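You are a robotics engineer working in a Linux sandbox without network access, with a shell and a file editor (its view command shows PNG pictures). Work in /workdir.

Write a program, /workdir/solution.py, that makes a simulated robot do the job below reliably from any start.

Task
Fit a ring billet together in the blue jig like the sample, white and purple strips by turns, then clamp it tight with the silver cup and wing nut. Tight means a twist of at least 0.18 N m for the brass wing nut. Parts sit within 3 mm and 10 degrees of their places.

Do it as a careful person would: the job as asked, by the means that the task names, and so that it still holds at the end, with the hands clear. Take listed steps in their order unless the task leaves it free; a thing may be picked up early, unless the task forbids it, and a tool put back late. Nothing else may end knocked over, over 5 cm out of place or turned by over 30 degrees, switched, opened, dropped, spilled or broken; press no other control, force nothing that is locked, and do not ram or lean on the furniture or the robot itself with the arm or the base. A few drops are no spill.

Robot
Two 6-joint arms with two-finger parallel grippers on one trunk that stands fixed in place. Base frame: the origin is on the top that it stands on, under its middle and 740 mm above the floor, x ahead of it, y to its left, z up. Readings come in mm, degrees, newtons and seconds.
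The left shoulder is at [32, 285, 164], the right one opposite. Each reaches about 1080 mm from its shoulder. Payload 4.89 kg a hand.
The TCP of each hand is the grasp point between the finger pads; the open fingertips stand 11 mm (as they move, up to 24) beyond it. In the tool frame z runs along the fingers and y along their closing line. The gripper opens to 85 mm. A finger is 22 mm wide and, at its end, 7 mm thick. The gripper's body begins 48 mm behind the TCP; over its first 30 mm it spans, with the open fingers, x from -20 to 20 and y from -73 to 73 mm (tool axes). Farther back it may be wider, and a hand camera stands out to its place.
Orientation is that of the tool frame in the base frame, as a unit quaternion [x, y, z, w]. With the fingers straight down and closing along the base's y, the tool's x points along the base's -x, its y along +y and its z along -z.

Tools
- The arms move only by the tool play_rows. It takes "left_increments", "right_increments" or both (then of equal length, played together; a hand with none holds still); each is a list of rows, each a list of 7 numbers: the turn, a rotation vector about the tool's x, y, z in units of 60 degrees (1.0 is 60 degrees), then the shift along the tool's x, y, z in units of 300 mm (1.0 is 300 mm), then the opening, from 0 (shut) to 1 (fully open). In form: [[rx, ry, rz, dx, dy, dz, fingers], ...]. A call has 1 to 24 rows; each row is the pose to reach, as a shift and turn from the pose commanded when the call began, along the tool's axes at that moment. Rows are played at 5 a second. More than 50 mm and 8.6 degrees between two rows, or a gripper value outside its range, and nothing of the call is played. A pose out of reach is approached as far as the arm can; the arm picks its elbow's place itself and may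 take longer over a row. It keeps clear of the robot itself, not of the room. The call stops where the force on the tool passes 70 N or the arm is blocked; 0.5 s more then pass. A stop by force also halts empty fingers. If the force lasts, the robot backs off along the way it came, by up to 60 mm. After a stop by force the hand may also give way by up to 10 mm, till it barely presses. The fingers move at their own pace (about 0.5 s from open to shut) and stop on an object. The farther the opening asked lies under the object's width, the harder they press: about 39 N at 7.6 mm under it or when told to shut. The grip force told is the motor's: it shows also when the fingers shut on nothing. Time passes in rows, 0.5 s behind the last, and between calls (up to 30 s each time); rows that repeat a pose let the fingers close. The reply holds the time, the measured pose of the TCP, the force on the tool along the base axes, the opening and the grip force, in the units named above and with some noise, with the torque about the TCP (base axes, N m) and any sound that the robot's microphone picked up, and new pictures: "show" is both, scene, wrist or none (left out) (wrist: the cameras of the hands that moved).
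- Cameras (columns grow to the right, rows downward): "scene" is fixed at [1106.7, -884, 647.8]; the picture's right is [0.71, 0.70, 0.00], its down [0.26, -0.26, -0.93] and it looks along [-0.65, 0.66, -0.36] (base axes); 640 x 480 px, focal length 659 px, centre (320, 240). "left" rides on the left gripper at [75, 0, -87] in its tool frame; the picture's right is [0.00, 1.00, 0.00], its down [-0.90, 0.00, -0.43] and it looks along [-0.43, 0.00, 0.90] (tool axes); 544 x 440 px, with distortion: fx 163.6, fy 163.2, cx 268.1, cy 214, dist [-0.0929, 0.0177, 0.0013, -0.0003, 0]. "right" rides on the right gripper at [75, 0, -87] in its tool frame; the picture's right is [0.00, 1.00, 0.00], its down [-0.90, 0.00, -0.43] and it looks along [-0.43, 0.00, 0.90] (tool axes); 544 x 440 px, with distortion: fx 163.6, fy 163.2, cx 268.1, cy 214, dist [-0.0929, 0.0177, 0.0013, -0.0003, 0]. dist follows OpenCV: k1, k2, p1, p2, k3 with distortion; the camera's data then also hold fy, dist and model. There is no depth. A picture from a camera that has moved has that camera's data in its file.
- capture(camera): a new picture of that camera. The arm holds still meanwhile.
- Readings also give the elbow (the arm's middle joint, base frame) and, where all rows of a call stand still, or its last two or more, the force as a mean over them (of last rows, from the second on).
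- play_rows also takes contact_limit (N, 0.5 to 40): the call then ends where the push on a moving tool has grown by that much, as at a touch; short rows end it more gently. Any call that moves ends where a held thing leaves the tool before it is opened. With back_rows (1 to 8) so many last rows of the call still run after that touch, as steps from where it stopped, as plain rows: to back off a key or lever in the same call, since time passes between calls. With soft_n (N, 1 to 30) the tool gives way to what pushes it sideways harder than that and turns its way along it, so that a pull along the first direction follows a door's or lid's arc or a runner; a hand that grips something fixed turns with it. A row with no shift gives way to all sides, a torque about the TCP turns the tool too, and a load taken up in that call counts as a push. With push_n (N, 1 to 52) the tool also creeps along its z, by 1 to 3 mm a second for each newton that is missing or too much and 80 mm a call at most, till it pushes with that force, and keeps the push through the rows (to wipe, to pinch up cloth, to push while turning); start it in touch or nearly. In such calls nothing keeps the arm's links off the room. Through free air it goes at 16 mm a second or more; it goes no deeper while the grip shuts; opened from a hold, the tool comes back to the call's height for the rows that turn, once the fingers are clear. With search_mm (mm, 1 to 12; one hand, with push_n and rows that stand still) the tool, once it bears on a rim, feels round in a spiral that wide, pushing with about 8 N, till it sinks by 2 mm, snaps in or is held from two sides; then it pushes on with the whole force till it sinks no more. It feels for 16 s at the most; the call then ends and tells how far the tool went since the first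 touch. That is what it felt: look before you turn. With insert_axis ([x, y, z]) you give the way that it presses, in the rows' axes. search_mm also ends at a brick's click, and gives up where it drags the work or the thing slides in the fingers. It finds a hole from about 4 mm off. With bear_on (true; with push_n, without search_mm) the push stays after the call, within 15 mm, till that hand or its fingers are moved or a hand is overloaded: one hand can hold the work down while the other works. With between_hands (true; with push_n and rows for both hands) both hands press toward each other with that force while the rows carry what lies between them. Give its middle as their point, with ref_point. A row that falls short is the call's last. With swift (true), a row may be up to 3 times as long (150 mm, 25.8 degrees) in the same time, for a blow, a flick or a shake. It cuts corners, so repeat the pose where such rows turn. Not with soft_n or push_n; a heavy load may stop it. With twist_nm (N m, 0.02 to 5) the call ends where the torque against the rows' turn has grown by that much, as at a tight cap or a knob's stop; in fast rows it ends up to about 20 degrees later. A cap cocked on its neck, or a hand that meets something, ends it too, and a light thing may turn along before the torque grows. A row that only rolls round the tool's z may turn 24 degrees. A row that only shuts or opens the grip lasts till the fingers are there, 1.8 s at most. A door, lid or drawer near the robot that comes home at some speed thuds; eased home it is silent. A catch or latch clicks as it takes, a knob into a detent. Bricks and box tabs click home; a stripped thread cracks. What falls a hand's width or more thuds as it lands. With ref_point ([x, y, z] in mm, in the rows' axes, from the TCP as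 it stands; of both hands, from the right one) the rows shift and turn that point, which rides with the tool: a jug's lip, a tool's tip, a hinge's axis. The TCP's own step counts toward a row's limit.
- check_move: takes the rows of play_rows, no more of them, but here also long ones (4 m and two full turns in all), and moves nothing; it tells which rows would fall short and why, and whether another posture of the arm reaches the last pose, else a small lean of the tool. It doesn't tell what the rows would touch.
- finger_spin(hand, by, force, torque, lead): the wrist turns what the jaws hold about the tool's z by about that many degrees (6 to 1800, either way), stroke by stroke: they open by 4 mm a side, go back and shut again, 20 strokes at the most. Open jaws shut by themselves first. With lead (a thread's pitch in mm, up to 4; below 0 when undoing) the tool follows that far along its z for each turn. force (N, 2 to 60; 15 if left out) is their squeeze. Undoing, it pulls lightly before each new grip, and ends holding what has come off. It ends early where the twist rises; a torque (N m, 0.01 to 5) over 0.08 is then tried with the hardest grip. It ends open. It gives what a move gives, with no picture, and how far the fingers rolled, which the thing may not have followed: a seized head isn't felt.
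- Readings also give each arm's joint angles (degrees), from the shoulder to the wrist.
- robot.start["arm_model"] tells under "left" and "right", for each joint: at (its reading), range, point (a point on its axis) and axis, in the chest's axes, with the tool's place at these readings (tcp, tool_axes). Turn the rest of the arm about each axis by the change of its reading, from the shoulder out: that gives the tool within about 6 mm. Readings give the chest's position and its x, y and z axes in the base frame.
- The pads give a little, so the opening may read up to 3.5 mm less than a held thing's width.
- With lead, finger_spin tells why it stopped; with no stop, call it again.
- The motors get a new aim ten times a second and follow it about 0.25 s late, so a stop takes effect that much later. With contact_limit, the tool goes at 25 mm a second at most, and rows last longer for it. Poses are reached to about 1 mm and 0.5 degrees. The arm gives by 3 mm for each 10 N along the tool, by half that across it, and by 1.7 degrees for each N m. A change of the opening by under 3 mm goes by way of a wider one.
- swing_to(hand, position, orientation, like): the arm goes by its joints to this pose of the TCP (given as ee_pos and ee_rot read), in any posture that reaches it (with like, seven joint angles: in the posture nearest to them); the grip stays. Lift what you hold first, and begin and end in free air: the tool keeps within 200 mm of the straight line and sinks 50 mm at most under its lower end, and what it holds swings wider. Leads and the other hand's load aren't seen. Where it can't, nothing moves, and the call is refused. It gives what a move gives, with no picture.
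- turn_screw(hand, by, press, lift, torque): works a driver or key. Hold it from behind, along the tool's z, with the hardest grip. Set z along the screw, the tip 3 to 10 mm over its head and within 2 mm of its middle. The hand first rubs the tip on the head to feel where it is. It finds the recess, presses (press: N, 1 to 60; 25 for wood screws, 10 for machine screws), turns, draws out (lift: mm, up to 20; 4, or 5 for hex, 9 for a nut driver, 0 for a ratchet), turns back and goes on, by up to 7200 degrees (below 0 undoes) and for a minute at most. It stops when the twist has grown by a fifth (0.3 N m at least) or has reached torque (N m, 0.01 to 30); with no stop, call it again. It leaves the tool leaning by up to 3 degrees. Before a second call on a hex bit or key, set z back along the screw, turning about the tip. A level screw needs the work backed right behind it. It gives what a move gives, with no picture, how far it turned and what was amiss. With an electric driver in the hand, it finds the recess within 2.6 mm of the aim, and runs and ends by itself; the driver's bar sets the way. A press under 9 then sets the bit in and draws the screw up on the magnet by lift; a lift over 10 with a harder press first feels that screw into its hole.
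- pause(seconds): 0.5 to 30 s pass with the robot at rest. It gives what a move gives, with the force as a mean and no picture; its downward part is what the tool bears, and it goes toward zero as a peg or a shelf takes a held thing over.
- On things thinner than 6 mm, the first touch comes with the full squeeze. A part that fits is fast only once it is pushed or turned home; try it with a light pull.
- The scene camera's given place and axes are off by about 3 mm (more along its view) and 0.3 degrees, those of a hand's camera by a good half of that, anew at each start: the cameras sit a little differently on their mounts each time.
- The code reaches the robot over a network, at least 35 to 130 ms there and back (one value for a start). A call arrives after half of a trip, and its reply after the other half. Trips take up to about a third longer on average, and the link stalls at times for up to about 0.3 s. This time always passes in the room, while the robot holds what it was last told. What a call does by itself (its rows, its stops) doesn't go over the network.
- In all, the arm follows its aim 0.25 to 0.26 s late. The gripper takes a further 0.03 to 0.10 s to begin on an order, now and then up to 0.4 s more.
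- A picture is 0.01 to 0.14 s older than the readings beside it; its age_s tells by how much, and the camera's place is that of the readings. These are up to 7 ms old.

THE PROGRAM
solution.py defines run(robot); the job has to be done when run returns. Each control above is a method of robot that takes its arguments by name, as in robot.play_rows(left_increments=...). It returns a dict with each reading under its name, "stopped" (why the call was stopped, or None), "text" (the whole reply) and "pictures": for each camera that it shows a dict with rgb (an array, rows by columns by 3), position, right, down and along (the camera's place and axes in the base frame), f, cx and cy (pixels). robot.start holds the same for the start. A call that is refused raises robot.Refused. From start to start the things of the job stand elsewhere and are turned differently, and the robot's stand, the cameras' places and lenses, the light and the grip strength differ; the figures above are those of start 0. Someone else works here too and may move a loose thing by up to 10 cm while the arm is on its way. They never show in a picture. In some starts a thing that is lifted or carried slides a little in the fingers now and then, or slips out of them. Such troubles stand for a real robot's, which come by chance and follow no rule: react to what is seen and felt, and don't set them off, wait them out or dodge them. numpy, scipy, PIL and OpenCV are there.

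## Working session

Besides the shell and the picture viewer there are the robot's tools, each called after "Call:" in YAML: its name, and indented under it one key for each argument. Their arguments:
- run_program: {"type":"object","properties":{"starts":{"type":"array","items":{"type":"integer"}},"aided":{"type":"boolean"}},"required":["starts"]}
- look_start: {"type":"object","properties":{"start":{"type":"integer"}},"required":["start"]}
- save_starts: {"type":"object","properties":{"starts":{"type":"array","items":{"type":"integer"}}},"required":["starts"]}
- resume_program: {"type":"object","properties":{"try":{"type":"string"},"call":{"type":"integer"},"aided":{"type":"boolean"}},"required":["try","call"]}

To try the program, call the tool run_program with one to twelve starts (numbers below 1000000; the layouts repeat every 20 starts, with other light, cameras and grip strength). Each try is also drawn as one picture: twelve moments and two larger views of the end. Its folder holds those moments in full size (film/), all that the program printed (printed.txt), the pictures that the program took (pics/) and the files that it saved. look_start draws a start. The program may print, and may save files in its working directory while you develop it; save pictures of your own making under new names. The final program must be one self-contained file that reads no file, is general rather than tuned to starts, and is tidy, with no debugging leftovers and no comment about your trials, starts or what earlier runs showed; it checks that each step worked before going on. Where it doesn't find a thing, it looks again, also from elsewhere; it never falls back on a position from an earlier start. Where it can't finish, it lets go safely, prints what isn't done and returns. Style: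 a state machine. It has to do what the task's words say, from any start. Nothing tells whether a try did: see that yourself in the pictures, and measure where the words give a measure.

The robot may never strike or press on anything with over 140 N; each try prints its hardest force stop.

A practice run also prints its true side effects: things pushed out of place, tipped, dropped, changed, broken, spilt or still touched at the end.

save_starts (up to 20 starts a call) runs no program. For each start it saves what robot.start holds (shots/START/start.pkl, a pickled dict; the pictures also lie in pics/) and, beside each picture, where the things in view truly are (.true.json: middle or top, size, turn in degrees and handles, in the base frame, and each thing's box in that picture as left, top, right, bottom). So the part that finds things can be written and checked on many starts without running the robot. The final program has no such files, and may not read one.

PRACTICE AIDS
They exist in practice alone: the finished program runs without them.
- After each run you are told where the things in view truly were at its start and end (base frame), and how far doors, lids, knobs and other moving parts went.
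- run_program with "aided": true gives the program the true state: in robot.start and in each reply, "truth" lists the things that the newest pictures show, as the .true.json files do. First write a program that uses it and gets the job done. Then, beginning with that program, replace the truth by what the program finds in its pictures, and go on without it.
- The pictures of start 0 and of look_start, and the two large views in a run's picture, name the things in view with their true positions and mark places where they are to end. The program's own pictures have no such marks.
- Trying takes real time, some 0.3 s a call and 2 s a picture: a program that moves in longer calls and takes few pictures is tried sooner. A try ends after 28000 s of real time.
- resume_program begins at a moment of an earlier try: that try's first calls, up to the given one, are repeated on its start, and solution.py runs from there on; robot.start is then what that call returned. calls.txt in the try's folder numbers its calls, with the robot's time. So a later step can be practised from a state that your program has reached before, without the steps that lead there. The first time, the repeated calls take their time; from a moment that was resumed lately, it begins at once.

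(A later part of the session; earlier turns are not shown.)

```bash
cd /workdir && cat mk.sh && wc -l src/*.py && cat src/h_job.py
```

```text
#!/bin/bash
# mk.sh [dev [extra.py]] : build solution.py
cd /workdir; cat src/*.py > solution.py
[ "$1" = dev ] && cat dev/hook.py $2 >> solution.py
python3 -m py_compile solution.py && wc -l solution.py; rm -rf __pycache__
  101 src/a_head.py
  112 src/b_shape.py
  200 src/c_things.py
  391 src/d_see.py
  189 src/e_bench.py
  135 src/f_arm.py
  209 src/g_plan.py
  459 src/h_job.py
 1796 total
# ---------------------------------------------------------------------------------------------
# The job, as a state machine: each state is a method of Job that returns the next state.
# ---------------------------------------------------------------------------------------------

TWIST_FELT, TWIST_NEEDED, TWIST_SAFE, TWIST_AMPLE = 0.12, 0.18, 0.23, 0.28  # N m
WING_ROOM = 52.0  # an opening at which the fingers pass round the nut's wings
MOST_SETBACKS = 10
PROBES = 0.8 * np.array([(0, 0), (0, 0), (1, 0), (-1, 0), (0, 1), (0, -1)])
SURVEY_STATIONS = ((365, 185, 303), (440, 300, 240), (420, 30, 240), (300, -120, 240))
CALIBRATION_STATIONS = ((-75, 45, 0), (-10, 90, 25), (10, -40, -15), (75, 45, 0), (40, 90, 15), (-40, 90, 15))


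class State(Enum):
    CALIBRATE = auto()
    SURVEY = auto()
    CHOOSE = auto()
    FIND = auto()
    PICK = auto()
    PUT_DOWN = auto()
    REVIEW_JIG = auto()
    AIM = auto()
    INSERT = auto()
    CHECK = auto()
    PRESS = auto()
    START_NUT = auto()
    SCREW = auto()
    TIGHTEN = auto()
    INSPECT = auto()
    WITHDRAW = auto()
    END = auto()


class Blocked(Exception):
    """An arm did not get where it was sent."""


class Dropped(Exception):
    """The held part has left the fingers."""


class Job:
    def __init__(self, robot):
        self.link, self.bench = Link(robot), Bench()
        self.arms = [Arm(self.link, name) for name in HANDS]
        self.planner = Planner(self.bench, self.arms)
        pictures = robot.start["pictures"]
        self.cameras = {arm.name: Camera(pictures[arm.name], arm.tool) for arm in self.arms}
        self.cameras["scene"] = Camera(pictures["scene"], np.eye(4))
        self.arm, self.part = self.arms[0], self.bench.core
        self.grasp = self.goal = self.doubted = None
        self.views, self.first_views = [], []
        self.surveys = self.misses = 0
        self.twist = 0.0

    def run(self):
        state = State.CALIBRATE
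        while state is not State.END:
            try:
                state = getattr(self, state.name.lower())()
            except Dropped:
                state = self.lost("it slipped out of the fingers", strayed=True)
            except (Blocked, self.link.robot.Refused) as trouble:
                remedy = State.PUT_DOWN if self.holding() else state if state is State.CALIBRATE else State.SURVEY
                state = State.END if state is State.WITHDRAW else self.setback(f"a move failed ({trouble})", remedy)
        undone = [f"a {part.kind.name} is not in place" for part in self.bench.parts if not part.fitted]
        undone += ["the wing nut is not tight"] * (self.twist < TWIST_NEEDED)
        print("Not done: " + "; ".join(undone) if undone else f"Done: billet clamped with {self.twist:.2f} N m")

    # Helpers ---------------------------------------------------------------------------------

    def setback(self, what, remedy):
        print(f"{self.part.kind.name}: {what}")
        self.part.setbacks += 1
        return remedy if self.part.setbacks <= MOST_SETBACKS else State.WITHDRAW

    def go(self, arm, tool):
        """Park the other arm and take this one to the pose."""
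        for each, target in [(other, other.parked) for other in self.arms if other is not arm] + [(arm, tool)]:
            stopped = each.travel(target)
            self.mind_load()
            if "left the tool" in str(stopped):  # the loss of a part can end the move after it
                stopped = each.travel(target)
            if distance(each.tool, target) > 10 or turn_between(each.tool, target) > 5:
                self.planner.shunned.append((each, target))
                raise Blocked(stopped or f"the {each.name} arm fell short")
        self.arm = arm

    def holding(self):
        return any(arm.load for arm in self.arms)

    def mind_load(self):
        if self.holding() and self.grasp.arm.width < 2.5:
            self.grasp.arm.load = []
            raise Dropped

    def look(self, arm=None):
        """A view from the arm's camera, or else from the scene camera."""
        name, carrier = (arm.name, arm.tool) if arm else ("scene", np.eye(4))
        hands = [each.shoulder_body(each.tool) for each in self.arms]
        hands += ([(finger_shape(round(arm.width)), arm.tool)] if arm
                  else [(hand_shape(round(each.width)), each.tool) for each in self.arms])
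        return View(self.link.picture(name), self.cameras[name], carrier, hands, self.bench.floor_under)

    def look_closely(self, spot):
        """Take views of a spot from two sides with a free hand, and from the scene camera."""
        self.views, free = [], [arm for arm in self.arms if not arm.load]
        for aside in (50, -50):
            viewpoint = self.planner.viewpoint(spot, (170, 200, 240, 300), aside, free)
            if viewpoint:
                self.go(*viewpoint)
                self.views.append(self.look(self.arm))
        self.views.append(self.look())

    def look_at_jig(self):
        """Bring the poses of the jig and of the billet in it up to date; False if they are not in sight."""
        bench = self.bench
        for _ in range(2):
            before = bench.jig
            self.look_closely(apply(before, CORE_TOP * Z))
            if bench.follow_jig(self.views) and distance(before, bench.jig) < 10:
                if bench.core.fitted and self.part in bench.strips:
                    bench.follow_billet(self.views)
                return True
        return False

    def let_go(self, opening):
        self.arm.grip(opening)
        self.arm.load = []
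        self.arm.move(self.arm.tool @ shift(z=-APPROACH), step=15.0)

    def lost(self, what, strayed=False):
        self.part.forget(strayed)
        return self.setback(what, State.SURVEY)

    def missed(self, what):
        """After a miss, look at the jig again; after every third, take a new grasp."""
        self.misses += 1
        return self.setback(what, State.REVIEW_JIG if self.misses % 3 else State.PUT_DOWN)

    def seated(self):
        part = self.part
        part.pose[2, 3] = self.bench.jig[2, 3] + part.kind.seat
        part.fitted, part.strayed = True, False
        print(f"{part.kind.name}: in place")
        return State.CHOOSE

    def look_from(self, arm, tool):
        """The view from the arm at this pose; with the arm parked, the scene camera's."""
        self.go(arm, tool)
        return self.look(None if tool is arm.parked else arm)

    def take_stock(self, views):
        """Find the strips in the rack and every part whose place is unknown."""
        self.bench.read_rack(views)
        for part in self.bench.parts:
            if part.pose is None:
                part.pose, *part.leads = self.bench.search(part, views) or [None]

    # States ----------------------------------------------------------------------------------

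    def calibrate(self):
        """Find the board and the jig, and calibrate the cameras by looking at them from several sides."""
        bench, stations, views = self.bench, [], []

        def visit(arm, tool):
            stations.append((arm, tool))
            views.append(self.look_from(arm, tool))

        ahead, outward, height = SURVEY_STATIONS[self.part.setbacks % 3]
        for arm in self.arms:
            visit(arm, shift(ahead, -arm.inward * outward, height) @ DOWN)
            bench.board, bench.jig = find_board(views), find_jig(views)
            if bench.board is None or bench.jig is None:
                return self.setback("the board and the jig are not in sight", State.CALIBRATE)
            facing = pose_of(bench.jig[:3, 3]) @ turn(Z, heading(bench.jig[:3, 3] - arm.shoulder) / 2)
            tools = [facing @ turn(Z, yaw) @ shift(beyond, 0, 160) @ turn(Y, pitch) @ DOWN
                     for yaw, beyond, pitch in CALIBRATION_STATIONS]
            for tool in [tool for tool in tools if self.planner.reaches(arm, tool)][:4]:
                visit(arm, tool)
        visit(self.arm, self.arm.parked)
        bench.board, bench.jig = calibrate(views, bench.board, bench.jig)
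        if min(support(JIG, bench.jig, [view], [(BOARD, bench.board)]) for view in views) < SURE:
            return self.setback("the pictures disagree about the jig", State.CALIBRATE)
        self.first_views = list(zip(stations, views))
        self.take_stock(views)
        return State.CHOOSE

    def survey(self):
        """Look over the bench again from the first places, to see what has changed, and from new ones."""
        bench, part = self.bench, self.part
        views = []
        for station, before in self.first_views:
            station[0].opening = 85.0
            views.append(self.look_from(*station))
            views[-1].before = before
        bench.compared = [] if self.surveys % 2 else views.copy()  # a part that fell back on its place shows no change
        self.surveys += 1
        ahead, outward, height = SURVEY_STATIONS[self.surveys % len(SURVEY_STATIONS)]
        for arm in [] if bench.sought_by_change(part) else self.arms:
            tool = shift(ahead, -arm.inward * outward, height) @ DOWN
            if self.planner.reaches(arm, tool):
                views.append(self.look_from(arm, tool))
        if not bench.follow_jig(views):
            return self.setback("the jig is not in sight", State.SURVEY)
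        if part.strayed and bench.find_in_jig(part, views)[0] > SURE:
            return State.CHECK
        self.take_stock(views)
        return State.CHOOSE

    def choose(self):
        """Take up the next part: the core, white and purple strips by turns, the cup, the nut."""
        part = next((part for part in self.bench.parts if not part.fitted), None)
        if part is None:
            return State.INSPECT
        if part is not self.part:
            self.part, self.surveys, self.misses = part, 0, 0
        return State.PICK if part.racked else State.FIND

    def find(self):
        """Look closely where the part seems to be, and then at the other places where it may be."""
        bench, part, sightings = self.bench, self.part, [(0, None)]
        while part.pose is not None and sightings[-1][0] < SURE and len(sightings) < 4:
            spot = apply(part.pose, part.kind.shape.middle)
            self.look_closely(spot)
            sightings.append(bench.locate(part, spot, self.views, tries=8))
            if sightings[-1][0] < SURE and not part.strayed:
                part.leads = [*bench.search(part, self.views)[:1], *part.leads] if len(sightings) == 2 else part.leads
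            part.pose, *part.leads = part.leads or [None]
        score, part.pose = max(sightings, key=FIRST)
        return State.PICK if score > (LIKELY if bench.sought_by_change(part) else SURE) else self.lost("not found")

    def pick(self):
        """Grasp and lift the part: so that it can go into the jig, or else so that it can be put down better."""
        part, shape = self.part, self.part.kind.shape
        plans = (self.planner.grasp(part, lays) for lays in (None, *part.kind.lays_from(part.pose)))
        plan = next(filter(None, plans), None)
        if plan is None:
            return self.lost("no room to grasp it")
        self.grasp, part.pose = plan
        arm, on_part, bodies = self.grasp.arm, inverse(self.grasp.held), self.bench.bodies(part)
        arm.opening = self.grasp.opening
        tool = part.pose @ on_part
        self.go(arm, tool @ shift(z=-APPROACH))

        seen_twice = self.doubted is not None and np.linalg.norm(self.doubted - apply(part.pose, shape.middle)) < 3
        if not part.racked and not seen_twice:
            score, pose = locate_near(part.kind, part.pose, [self.look(arm), self.look()], bodies)
            if score < LIKELY or distance(pose, part.pose) > 3:
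                self.doubted = apply(part.pose, shape.middle)
                return self.setback("it is no longer there", State.FIND)
        self.doubted = None

        arm.settle(tool @ shift(z=-30), slack=1.0)
        if arm.feel(tool, step=4.0) and distance(arm.tool, tool) > 4:
            self.let_go(arm.opening)
            return self.lost("the fingers met something on the way to it")
        arm.grip(0.0)
        if arm.width < 2.5 or abs(arm.width - self.grasp.width) > (8 if self.grasp.lays else 4):
            self.planner.shunned += [(arm, tool)] if self.grasp.lays else []
            self.let_go(self.grasp.opening)
            return self.lost("the grasp missed")

        error = inverse(arm.tool) @ tool
        self.grasp.held = shift(error[0, 3], 0, error[2, 3]) @ turn(Y, turn_of(error)[1]) @ self.grasp.held
        arm.load, part.pose, part.racked, part.strayed = [(shape, self.grasp.held)], None, False, False
        self.surveys = 0
        arm.move(shift(z=30) @ arm.tool, step=10.0)
        self.mind_load()
        return State.PUT_DOWN if self.grasp.lays else State.AIM

    def put_down(self):
        """Put the held part on a free spot, upright if it can stand, to be grasped anew."""
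        arm, part = self.grasp.arm, self.part
        for self.grasp.lays in part.kind.lays_from(arm.tool @ self.grasp.held):
            plan = self.planner.release(part, self.grasp, arm.posture(arm.tool)[5])
            if plan:
                break
        else:
            return self.setback("no room to put it down", State.WITHDRAW)
        goal = plan[1][0]
        tool = goal @ inverse(self.grasp.held)
        self.go(arm, shift(z=20) @ tool)
        arm.feel(shift(z=-1) @ tool, step=2.0, force=3.0)
        self.mind_load()
        self.let_go(self.grasp.width + RELEASE_GAP)
        part.pose = goal
        return self.setback("put down for a better grasp", State.FIND)

    def review_jig(self):
        """With a part in one hand, have the other look where its seat is now."""
        return State.AIM if self.look_at_jig() else self.setback("the jig is not in sight", State.PUT_DOWN)

    def aim(self):
        """Carry the part over the jig, and see how it lies in the fingers."""
        arm, part, grasp, bench = self.grasp.arm, self.part, self.grasp, self.bench
        for looks in range(4):
            plan = self.planner.release(part, grasp, arm.posture(arm.tool)[5])
            if plan is None:
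                break
            seat, lift = plan[1]
            self.goal = shift(z=lift) @ seat
            hover = shift(z=TRAVEL_HEIGHT - seat[2, 3]) @ seat @ inverse(grasp.held)
            if looks and distance(arm.tool, hover) < 15 and turn_between(arm.tool, hover) < 8:
                return State.INSERT

            shown = []
            for tool in self.planner.side_shows(arm, hover, self.cameras["scene"].mount[:3, 3]) + [hover]:
                self.go(arm, tool)
                shown.append((arm.tool, self.look()))
            views = [view.carried(arm.tool @ inverse(tool), part.kind.tint) for tool, view in shown] + [self.look(arm)]
            score, pose = locate_held(part.kind, arm.tool @ grasp.held, arm.tool, views)
            if score > SURE / 2:
                grasp.held = inverse(arm.tool) @ pose
                arm.load = [(part.kind.shape, grasp.held)]
            if not bench.jig_is_there(views[-2:]):
                return self.setback("the jig has moved", State.REVIEW_JIG)
        return State.PUT_DOWN

    def insert(self):
        """Lower the part into its seat by touch; where it lands on an edge, lift it and try a little aside."""
        arm, kind, held, bench = self.arm, self.part.kind, self.grasp.held, self.bench
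        height, depth = kind.entry, bench.height(self.goal)
        outward = (self.goal - bench.jig)[:2, 3] / SLOT_RADIUS

        def tool_for(level, aside=(0, 0)):
            return shift(*aside, level - depth) @ self.goal @ inverse(held)

        arm.settle(tool_for(STUD_TOP + 10), slack=1.0)
        self.mind_load()
        if arm.feel(tool_for(height + 3), step=4.0):
            height = bench.height(arm.tool @ held)
        for aside in PROBES * (1 + self.misses % 3):
            arm.settle(tool_for(height + 3, aside + 0.6 * outward * (height > COLLAR_TOP + 3)))
            arm.feel(tool_for(depth, aside / 2), step=2.0 if kind is WING_NUT else 3.0)
            self.mind_load()
            height = bench.height(arm.tool @ held)
            if height < depth + 2:
                break
        self.mind_load()
        if height > max(kind.caught, depth + 2):
            return self.missed("it missed its seat")
        if kind is WING_NUT:
            return State.START_NUT
        self.let_go(self.grasp.width + RELEASE_GAP)
        return State.CHECK

    def check(self):
        """See whether the part sits home in the jig, and whether the strips put in before it still do."""
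        part, bench = self.part, self.bench
        part.pose = None
        if not self.look_at_jig():
            return self.lost("the jig is not in sight", strayed=True)
        score, part.pose = bench.find_in_jig(part, self.views)
        for strip in bench.missing_strips(self.views) if part in bench.strips else []:
            strip.forget(strayed=True)
        if score < (LIKELY if part in bench.strips else SURE):
            return self.lost("it is not in the jig", strayed=True)
        if part is bench.nut:
            return State.SCREW
        if tilt_of(part.pose) > 6:
            return self.setback("it stands on the collar's rim", State.PICK)
        if bench.height(part.pose) > part.kind.seat + 2.5:
            return self.setback("it stands proud", State.PRESS)
        return self.seated()

    def press(self):
        """Push a part that stands proud home with the fingertips."""
        arm, part = self.arm, self.part
        opening, top = (0 if part in self.bench.strips else 14), part.kind.shape.corners[:, 2].max()
        outward = unit((part.pose - self.bench.jig)[:3, 3] * (1, 1, 0)) * (opening == 0)
        spot = part.pose[:3, 3] + 5 * outward + (top + fingertip(opening)) * Z
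        tool = min((pose_of(spot) @ turn(Z, heading(outward) + yaw) @ DOWN for yaw in (0, 180)),
                   key=lambda tool: abs(arm.posture(tool)[5]))
        home = shift(z=part.kind.seat - self.bench.height(part.pose)) @ tool
        arm.opening = opening
        self.go(arm, shift(z=15) @ tool)
        arm.settle(shift(z=8) @ tool)
        arm.feel(shift(z=-2) @ home, force=12.0)
        is_home = abs(arm.tool[2, 3] - home[2, 3]) < 2.5
        self.let_go(opening)
        return self.seated() if is_home else State.CHECK

    def start_nut(self):
        """Turn the nut under a light push till it sinks onto the stud or holds against a light pull."""
        arm, bench = self.arm, self.bench
        arm.play([about(bench.jig, -angle) @ arm.tool for angle in range(8, 185, 8)], push_n=4, twist_nm=0.25)
        self.mind_load()
        sunk = bench.height(arm.tool @ self.grasp.held) < STUD_TOP - 3
        if not sunk and not arm.feel(shift(z=10) @ arm.tool, step=1.0, force=8.0):
            return self.missed("it did not take the thread")
        self.let_go(WING_ROOM)
        return State.CHECK

    def grip_nut(self):
        """Take hold of the nut's hub with the wrist wound back; returns whether the hub is in the fingers."""
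        arm, nut, jig = self.arm, self.part, self.bench.jig
        height = max(self.bench.height(nut.pose), NUT_SEAT) + 3.5 + fingertip(16)
        tool = pose_of(jig[:3, 3] + height * Z) @ turn(Z, heading(nut.pose[:, 0])) @ DOWN
        roll = wrap(arm.posture(tool)[5] - (ROLL_LIMIT - 90), 180) + ROLL_LIMIT - 90
        arm.roll(roll - arm.posture(arm.tool)[5])
        tool = about(jig, roll - arm.posture(tool)[5]) @ tool
        if distance(arm.tool, tool) > 5:
            arm.feel(tool, step=5.0)
        arm.settle(tool)
        arm.grip(0.0)
        return abs(arm.width - 16) < 3

    def screw(self):
        """Give the nut half a turn, slowly once it is near the cup."""
        arm, nut, bench = self.arm, self.part, self.bench
        if not self.grip_nut() or bench.height(nut.pose) < NUT_SEAT - 3:
            self.let_go(WING_ROOM)
            return self.setback("it does not run down as it should", State.CHECK)
        before = arm.posture(arm.tool)[5]
        stopped = arm.roll(-180, 8 if bench.height(nut.pose) < NUT_SEAT + 2 else 23, push_n=4, twist_nm=0.2)
        turned = before - arm.posture(arm.tool)[5]
        nut.pose = shift(z=-THREAD_PITCH * turned / 360) @ about(bench.jig, -turned) @ nut.pose
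        if stopped:
            return State.TIGHTEN
        arm.grip(WING_ROOM)
        return State.SCREW

    def tighten(self):
        """Turn on in small steps, reading the steady twist after each.

        The pads first slip round the hub till they meet the wings.  More than 45 degrees from the
        first resistance would only turn the jig along.
        """
        arm, twists = self.arm, [0.0]
        while len(twists) < 30 and arm.posture(arm.tool)[5] > 3 - ROLL_LIMIT:
            arm.play([arm.tool @ turn(Z, 3)] * 5)
            twists.append(arm.reading("wrist_torque")[2])
            if twists[-1] >= TWIST_AMPLE or max(twists[:-14], default=0) > TWIST_FELT:
                break
        self.let_go(WING_ROOM)
        if max(twists) < TWIST_SAFE:
            return self.setback("not tight at the end of the stroke", State.CHECK)
        self.twist, self.part.fitted = max(twists), True
        return State.INSPECT

    def inspect(self):
        """See that the nut is tight down on the cup, not jammed above it."""
        nut = self.bench.nut
        self.look_at_jig()
        score, nut.pose = self.bench.find_in_jig(nut, self.views)
        nut.fitted = score > LIKELY and abs(self.bench.height(nut.pose) - NUT_SEAT) < 3
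        return State.WITHDRAW

    def withdraw(self):
        """Put down what is still held, and take both hands clear."""
        if self.holding():
            self.put_down()
        for arm in sorted(self.arms, key=lambda arm: arm is not self.arm):
            arm.travel(arm.parked)
        return State.END


def run(robot):
    Job(robot).run()
```

```bash
cd /workdir && cat src/f_arm.py src/g_plan.py
```

```text
# ---------------------------------------------------------------------------------------------
# The arms
# ---------------------------------------------------------------------------------------------

DOWN = turn(Y, 180)
UPPER_ARM, FOREARM, WRIST_SIDE, WRIST_LINK, WRIST_TO_TCP, LINK_RADIUS = 425.0, 392.0, 133.0, 100.0, 242.0, 60.0
ROLL_LIMIT = 168.0
TRAVEL_HEIGHT = 140.0  # the hand and its load cross the bench no lower than this
SHOULDER = Shape([lathe((80, -164), (64, -64), sides=12), box((-64, 64), (-64, 205), (-64, 70))], spacing=10)


class Link:
    """The robot and its latest readings."""

    def __init__(self, robot):
        self.robot, self.readings = robot, robot.start

    def call(self, control, **arguments):
        """Returns why the call was stopped, or None."""
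        self.readings = getattr(self.robot, control)(**arguments)
        return self.readings["stopped"]

    def picture(self, camera):
        return self.robot.capture(camera=camera)["pictures"][camera]


class Arm:
    """One arm.  Its posture is the wrist's azimuth, reach and height and the tool's pitch, lean and roll."""

    def __init__(self, link, name):
        self.link, self.name = link, name
        self.inward = -1 if name == "left" else 1
        self.shoulder = np.array([60.0, -420.0 * self.inward, 164.0])
        self.parked = self.tool_at([0, 500, 480, 0, 0, 0])
        self.opening = min(self.width, 85.0)
        self.load = []  # the shape that it holds, with that shape's pose in the tool frame

    def reading(self, name):
        return self.link.readings[f"{self.name}_{name}"]

    @property
    def tool(self):
        return pose_of(self.reading("ee_pos"), Rotation.from_quat(self.reading("ee_rot")).as_matrix())

    @property
    def width(self):
        return max(self.reading("gripper_width"), 0.0)

    def posture(self, tool):
        wrist = apply(tool, -WRIST_TO_TCP * Z) - self.shoulder
        reach = np.sqrt(max(wrist[:2] @ wrist[:2] - WRIST_SIDE ** 2, 1.0))
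        azimuth = heading(wrist) - heading((reach, self.inward * WRIST_SIDE))
        axes = turn(Z, -azimuth) @ tool @ DOWN
        return np.array([azimuth, reach, wrist[2], heading(axes[[2, 0], 2]),
                         -np.degrees(np.arcsin(np.clip(axes[1, 2], -1, 1))), heading(axes[1, [1, 0]])])

    def tool_at(self, posture):
        azimuth, reach, height, pitch, lean, roll = posture
        return (self.plane(azimuth) @ shift(reach, self.inward * WRIST_SIDE, height)
                @ turn(Y, pitch) @ turn(X, lean) @ turn(Z, roll) @ DOWN @ shift(z=WRIST_TO_TCP))

    def plane(self, azimuth):
        return pose_of(self.shoulder) @ turn(Z, azimuth)

    def shoulder_body(self, tool):
        return SHOULDER, self.plane(self.posture(tool)[0] + 90 - 90 * self.inward)

    def links(self, posture):
        """Points along the arm's links, or None where it cannot take the posture."""
        azimuth, reach, height, pitch, lean, roll = posture
        side, wrist = self.inward * Y, np.array([reach, 0, height])
        cuff = wrist - WRIST_LINK * turn(Y, pitch)[:3, 0]
        span = np.linalg.norm(cuff)
        if not (170 < span < 805 and cuff[0] > 70 and -75 < pitch < 95 and abs(lean) < 62 and abs(roll) < ROLL_LIMIT):
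            return None
        bend = np.degrees(np.arccos((UPPER_ARM ** 2 + span ** 2 - FOREARM ** 2) / (2 * UPPER_ARM * span)))
        elbow = apply(turn(Y, -bend), unit(cuff) * UPPER_ARM)
        joints = np.array([150 * side, elbow + 175 * side, elbow - 10 * side, cuff - 10 * side,
                           cuff + WRIST_SIDE * side, wrist + WRIST_SIDE * side])
        return apply(self.plane(azimuth), np.linspace(joints[:-1], joints[1:], 7).reshape(-1, 3))

    def raised(self, tool, load):
        bottom = min(shape.bottom(tool @ pose) for shape, pose in [(hand_shape(20, 85), np.eye(4)), *load])
        return shift(z=max(0.0, TRAVEL_HEIGHT - bottom)) @ tool

    def play(self, poses, **options):
        """Take the tool through the poses; returns why it was stopped, or None."""
        for first in range(0, len(poses), 24):
            ways = inverse(self.tool) @ np.array(poses[first:first + 24])
            rows = [np.r_[turn_of(way) / 60, way[:3, 3] / 300, self.opening / 85].tolist() for way in ways]
            stopped = self.link.call("play_rows", **{f"{self.name}_increments": rows}, **options)
            if stopped:
                return stopped
        return None

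    def move(self, target, step=40.0):
        return self.play(line(self.tool, target, step) + [target])

    def settle(self, target, slack=0.45):
        """Go to the target and correct what the move left over."""
        for _ in range(4):
            if self.move(target, step=20.0) or np.linalg.norm((self.tool - target)[:3, 3] * (1, 1, 0.3)) < slack:
                break

    def feel(self, target, step=3.0, force=5.0):
        """Go slowly towards the target; returns whether a touch ended the move."""
        return any(self.play(line(self.tool, stage, step), contact_limit=force)
                   for stage in line(self.tool, target, 20.0, 180.0))

    def travel(self, target):
        """Go up, across the bench and down to the target."""
        if distance(self.tool, target) < 5 and turn_between(self.tool, target) < 2:
            return None
        ends = [self.posture(self.raised(tool, self.load)) for tool in (self.tool, target)]
        way = line(self.tool, self.tool_at(ends[0]), 5.0)
        way += [self.raised(self.tool_at(posture), self.load) for posture in np.linspace(*ends, 120)]
        way += line(way[-1], target, 5.0)
        poses = [self.tool]
        for pose, following in zip(way, way[1:]):
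            moving, coming = pose[:3, 3] - poses[-1][:3, 3], following[:3, 3] - pose[:3, 3]
            corner = moving @ coming < 0.7 * np.linalg.norm(moving) * np.linalg.norm(coming) - 1
            if corner or distance(poses[-1], following) > 45 or turn_between(poses[-1], following) > 8:
                poses.append(pose)
        return self.play(poses[1:] + [target, target])

    def roll(self, angle, step=23, **options):
        """Turn the tool about its own axis; a positive angle is anticlockwise as seen from the wrist."""
        count = int(abs(angle) // step) + 1
        return self.play([self.tool @ turn(Z, -angle * (i + 1) / count) for i in range(count)], **options)

    def grip(self, opening):
        self.opening = min(opening, 85.0)
        self.play([self.tool])


# ---------------------------------------------------------------------------------------------
# Planning
# ---------------------------------------------------------------------------------------------

PAD_HALF_WIDTH, PINCH_DEPTH, RELEASE_GAP = 11.0, 8.0, 7
STEEPEST_GRASP, STEEPEST_RELEASE = 62, 91
HAND_LINE = (-60 * Z, -150 * Z)
APPROACH = 45.0       # how far before a grasp the hand halts to look again
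STROKE_START = 140.0  # the wrist's roll at which a stroke of the nut begins


@dataclass
class Grasp:
    arm: Arm
    held: np.ndarray    # the part's pose in the tool frame
    origin: np.ndarray  # where the part lay
    width: int
    opening: int
    lays: list          # the ways in which the part may be put down; None if it goes to the jig


def cheapest(options, full_cost, limit):
    """The best of the options (least cost, option); full_cost gives (cost added, result) or None."""
    best_cost, best, feasible = np.inf, None, 0
    for cost, option in sorted(options, key=FIRST)[:limit]:
        if cost >= best_cost - 1 or feasible >= 25:
            break
        added, result = full_cost(*option) or (np.inf, None)
        feasible += result is not None
        if cost + added < best_cost:
            best_cost, best = cost + added, result
    return None if best is None else (best_cost, best)


def tool_tilt(tool):
    return 180 - tilt_of(tool)


def lay_costs(lays, held):
    """What it costs to put a held part down in each of these ways: for the tool's tilt and the part's."""
    ups = np.array(lays)[:, 2, :3]
    tool_tilts, tilts = np.degrees(np.arccos(np.clip([-ups @ held[2, :3], ups[:, 2]], -1, 1)))
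    return np.where(tool_tilts < STEEPEST_RELEASE, (tool_tilts / 25) ** 2 + ((tilts - tilts[0]) / 12) ** 2, np.inf)


def rough_pinches(shape, pose, must_hold):
    """Level pinches across a part as it lies: each a cost, the points that the pads meet and the closing line.

    Unless it must hold, a pinch will also do that may only shove the part into a handier lie.
    """
    middle = pose_of(apply(pose, shape.middle)) @ turn(Z, heading(pose[:, 2 if 8 < tilt_of(pose) < 172 else 0]))
    for spin, offset in product(spun(UPRIGHT, 180, 15), (0, 0.6, -0.6)):
        frame = middle @ spin @ shift(offset * shape.radius)
        points = apply(inverse(frame) @ pose, shape.edges[0])
        points = points[abs(points[:, 0]) < PAD_HALF_WIDTH]
        if len(points) == 0 or np.ptp(points[:, 1]) > 78 or offset and np.ptp(points[:, 0]) < 0.7 * PAD_HALF_WIDTH:
            continue
        sides = [(y, points[(abs(points[:, 1] - y) < 0.8) & (abs(points[:, 0]) < 7)])
                 for y in (points[:, 1].min(), points[:, 1].max())]
        pair = np.array([(near[:, 0].mean(), y, near[:, 2].max() - 1) for y, near in sides if len(near)])
        if len(pair) == 2 and angle_between(pair[1] - pair[0], Y) < 30:
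            yield 8 * abs(offset), apply(frame, pair), frame[:3, 1]
        elif not must_hold:
            yield 12, apply(frame, [(0, y, points[:, 2].mean()) for y, _ in sides]), frame[:3, 1]


class Planner:
    """Chooses arms and hand poses that keep clear of everything on and around the bench."""

    def __init__(self, bench, arms):
        self.bench, self.arms = bench, arms
        self.shunned = []  # each an arm and a pose that it did not get to

    def reaches(self, arm, tool, load=()):
        """Whether the arm gets to the pose from above, clear of the room, the mast and the parked arm."""
        if any(each is arm and max(distance(pose, tool), turn_between(pose, tool)) < 40 for each, pose in self.shunned):
            return False
        other = next(each for each in self.arms if each is not arm)
        idle = np.vstack([other.links(other.posture(other.parked)), apply(other.parked, HAND_LINE),
                          other.shoulder, other.shoulder - 100 * Z])
        for pose in (tool, arm.raised(tool, load)):
            links = arm.links(arm.posture(pose))
            if links is None:
                return False
            apart = np.linalg.norm(np.vstack([links, apply(pose, HAND_LINE)])[:, None] - idle, axis=2).min()
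            room = min((apply(inverse(self.bench.board), links)[:, :2] - ROOM_CORNER).min(), MAST.gap(links).min(),
                       links[:, 2].min(), apart - LINK_RADIUS - 10)
            low = links[links[:, 2] < TRAVEL_HEIGHT + LINK_RADIUS]
            gaps = (shape.gap(apply(inverse(place), low)).min() for shape, place in self.bench.bodies())
            if room < LINK_RADIUS + 25 or len(low) and min(gaps) < LINK_RADIUS + 10:
                return False
        return True

    def effort(self, arm, tool, roll):
        """The cost of a pose: for the tool's tilt, the wrist's way from this roll and the arm's stretch."""
        posture = arm.posture(tool)
        return (tool_tilt(tool) / 25) ** 2 + abs(posture[5] - roll) / 90 + ((posture[1] - 480) / 250) ** 2

    def viewpoint(self, spot, heights, aside, arms):
        """An arm and a tool pose from which its camera looks at the spot, from so far aside."""
        def full_cost(arm, tool):
            eye, bodies = apply(tool, (75, 0, -87)), self.bench.bodies() + [arm.shoulder_body(tool)]
            if not self.reaches(arm, tool) or clearance(hand_shape(0, 40, 85), tool, bodies, 20) < 15:
                return None
            hidden = sum(shape.hides(apply(inverse(pose), [spot]), apply(inverse(pose), eye), 8)[0]
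                         for shape, pose in bodies)
            return 3 * hidden, (arm, tool)

        options = []
        for arm, height, yaw, pitch in product(arms, heights, range(0, 360, 45), (0, 25, -25)):
            tool = pose_of(spot) @ turn(Z, yaw) @ turn(Y, pitch) @ shift(55, aside, height - 87) @ DOWN
            cost = (height - heights[0]) / 20 + self.effort(arm, tool, arm.posture(arm.tool)[5])
            options.append((cost + distance(arm.tool, tool) / 300, (arm, tool)))
        return (cheapest(options, full_cost, 400) or (0, None))[1]

    def side_shows(self, arm, tool, eye):
        """A further pose, if one is needed, at which the eye can see a part swing between the pads."""
        def side_on(pose):
            return abs(unit(eye - pose[:3, 3]) @ pose[:3, 1])

        turned = [about(pose_of(tool[:3, 3]), angle) @ tool for angle in (-60, 60) if side_on(tool) < 0.5]
        return sorted((pose for pose in turned if self.reaches(arm, pose, arm.load)), key=side_on)[-1:]

    def release(self, part, grasp, roll):
        """The cost, the part's goal and the height over it at which the fingers have room to open."""
        arm, shape, bodies = grasp.arm, part.kind.shape, self.bench.bodies(part)
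        hand = hand_shape(grasp.width, min(grasp.width + RELEASE_GAP, 85))

        def full_cost(goal, tool):
            lift = 0.0
            while lift <= (4 if grasp.lays else part.kind.fall):
                gap = clearance(hand, shift(z=lift) @ tool, bodies + [arm.shoulder_body(tool)], 4)
                if gap >= (0.3 if grasp.lays else 2.2 if shape is STRIP else 1.2):
                    room = clearance(hand, shift(z=lift + 4) @ tool, bodies, 4)
                    ways = [shift(z=lift) @ tool @ shift(z=-back) for back in (0, APPROACH)]
                    reached = all(self.reaches(arm, way, [(shape, grasp.held)]) for way in ways)
                    return (lift / 10 + 4 - room, (goal, lift)) if reached else None
                lift += max(0.5 - gap, 1.0)
            return None

        if grasp.lays:
            costs = lay_costs(grasp.lays, grasp.held)
            lay = grasp.lays[costs.argmin()]
            centred = shift(*-apply(lay, shape.middle)[:2], -shape.bottom(lay)) @ lay
            spots = [(4 * (not roomy) + 4 * (np.linalg.norm((spot - grasp.origin)[:2]) < 30), pose_of(spot))
                     for spot, roomy in self.bench.free_spots(part)]
            goals = [(cost, spot @ spin @ centred) for (cost, spot), spin in product(spots, spun(UPRIGHT, 360, 30))]
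        else:
            goals = [(0, seat) for seat in self.bench.seats(part)]
            roll = STROKE_START if part.kind is WING_NUT else roll
        tools = [(cost, goal, goal @ inverse(grasp.held)) for cost, goal in goals]
        options = [(cost + self.effort(arm, tool, roll), (goal, tool)) for cost, goal, tool in tools
                   if tool_tilt(tool) < STEEPEST_RELEASE and arm.links(arm.posture(tool)) is not None]
        return cheapest(options, full_cost, 40)

    def pinches(self, part, lays):
        """Tool poses that have the pads on a pair of points, with their cost, the part's pose and the points."""
        poses = part.pose @ np.array(part.kind.ends)
        if lays:
            holds = [(pose, *pinch) for pose in poses
                     for pinch in rough_pinches(part.kind.shape, pose, must_hold=turn_between(lays[0], pose) > 0.01)]
        else:
            holds = [(pose, 0, apply(pose, pair), unit(pose[:3, :3] @ (pair[1] - pair[0])))
                     for pose in poses for pair in part.kind.pinches]
        for (pose, cost, points, closing), order, pitch in product(holds, (1, -1), range(-180, 180, 15)):
            points, closing = points[::order], order * closing
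            ahead = unit(np.cross(Z if lays else pose[:3, 2], closing))
            tool = pose_of(points.mean(0), np.c_[ahead, closing, np.cross(ahead, closing)]) @ turn(Y, pitch)
            cost += lay_costs(lays or UPRIGHT, inverse(tool) @ pose).min()
            cost += (angle_between(points[1] - points[0], closing) / 15) ** 2
            if tool_tilt(tool) < STEEPEST_GRASP and cost < np.inf and (lays or pitch == 0 or part.kind is not WING_NUT):
                on_pads = apply(inverse(tool), points)
                depth = on_pads[:, 2].max() + PINCH_DEPTH - fingertip(np.ptp(on_pads[:, 1]))
                for aside in (0, 5, -5, 8, -8):
                    yield cost + abs(aside) / 5, pose, points, tool @ shift(aside, 0, depth)

    def grasp(self, part, lays):
        """The best grasp of a part, and the part's pose as the grasp counts it."""
        shape, bodies = part.kind.shape, self.bench.bodies(part)

        def full_cost(arm, pose, points, tool, play):
            width = round((points[1] - points[0]) @ tool[:3, 1])
            opening = min(width + play, 85)
            hand, around = hand_shape(width, opening), bodies + [arm.shoulder_body(tool)]
            for _ in range(6):
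                on_pads = apply(inverse(tool), points)
                hold = min(PAD_HALF_WIDTH - np.abs(on_pads[:, 0]).max(), fingertip(width) - on_pads[:, 2].max())
                gap = clearance(hand, tool, around, 14) if hold > 1 else -np.inf
                if gap > 0.2 or gap < -13:
                    break
                tool = shift(z=max(0.3 - gap, 0.3)) @ tool
            held = inverse(tool) @ pose
            if (gap <= 0.2 or clearance(hand_shape(opening), tool, [(shape, pose)]) < 0.2
                    or not all(self.reaches(arm, tool @ shift(z=-back), [(shape, held)]) for back in (0, APPROACH))):
                return None
            room = min(clearance(hand, tool @ shift(z=-back), around, 5) for back in (5, 20, APPROACH))
            grasp = Grasp(arm, held, apply(pose, shape.middle), width, opening, lays)
            ending = self.release(part, grasp, arm.posture(tool)[5]) if room > 0.3 else None
            if ending is None:
                return None
            counted = (tool_tilt(ending[1][0] @ inverse(grasp.held)) / 25) ** 2
            return ending[0] - counted + 5 - room + 8 / min(hold, 4) - 2, (grasp, pose)

        options = []
        for (cost, pose, points, tool), arm in product(self.pinches(part, lays), self.arms):
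            if arm.links(arm.posture(tool)) is not None:
                cost += self.effort(arm, tool, arm.posture(arm.tool)[5]) + distance(arm.tool, tool) / 400
                options += [(cost + narrow, (arm, pose, points, tool, play)) for narrow, play in ((0, 16), (2, 7))]
        return (cheapest(options, full_cost, 2500) or (0, None))[1]
```

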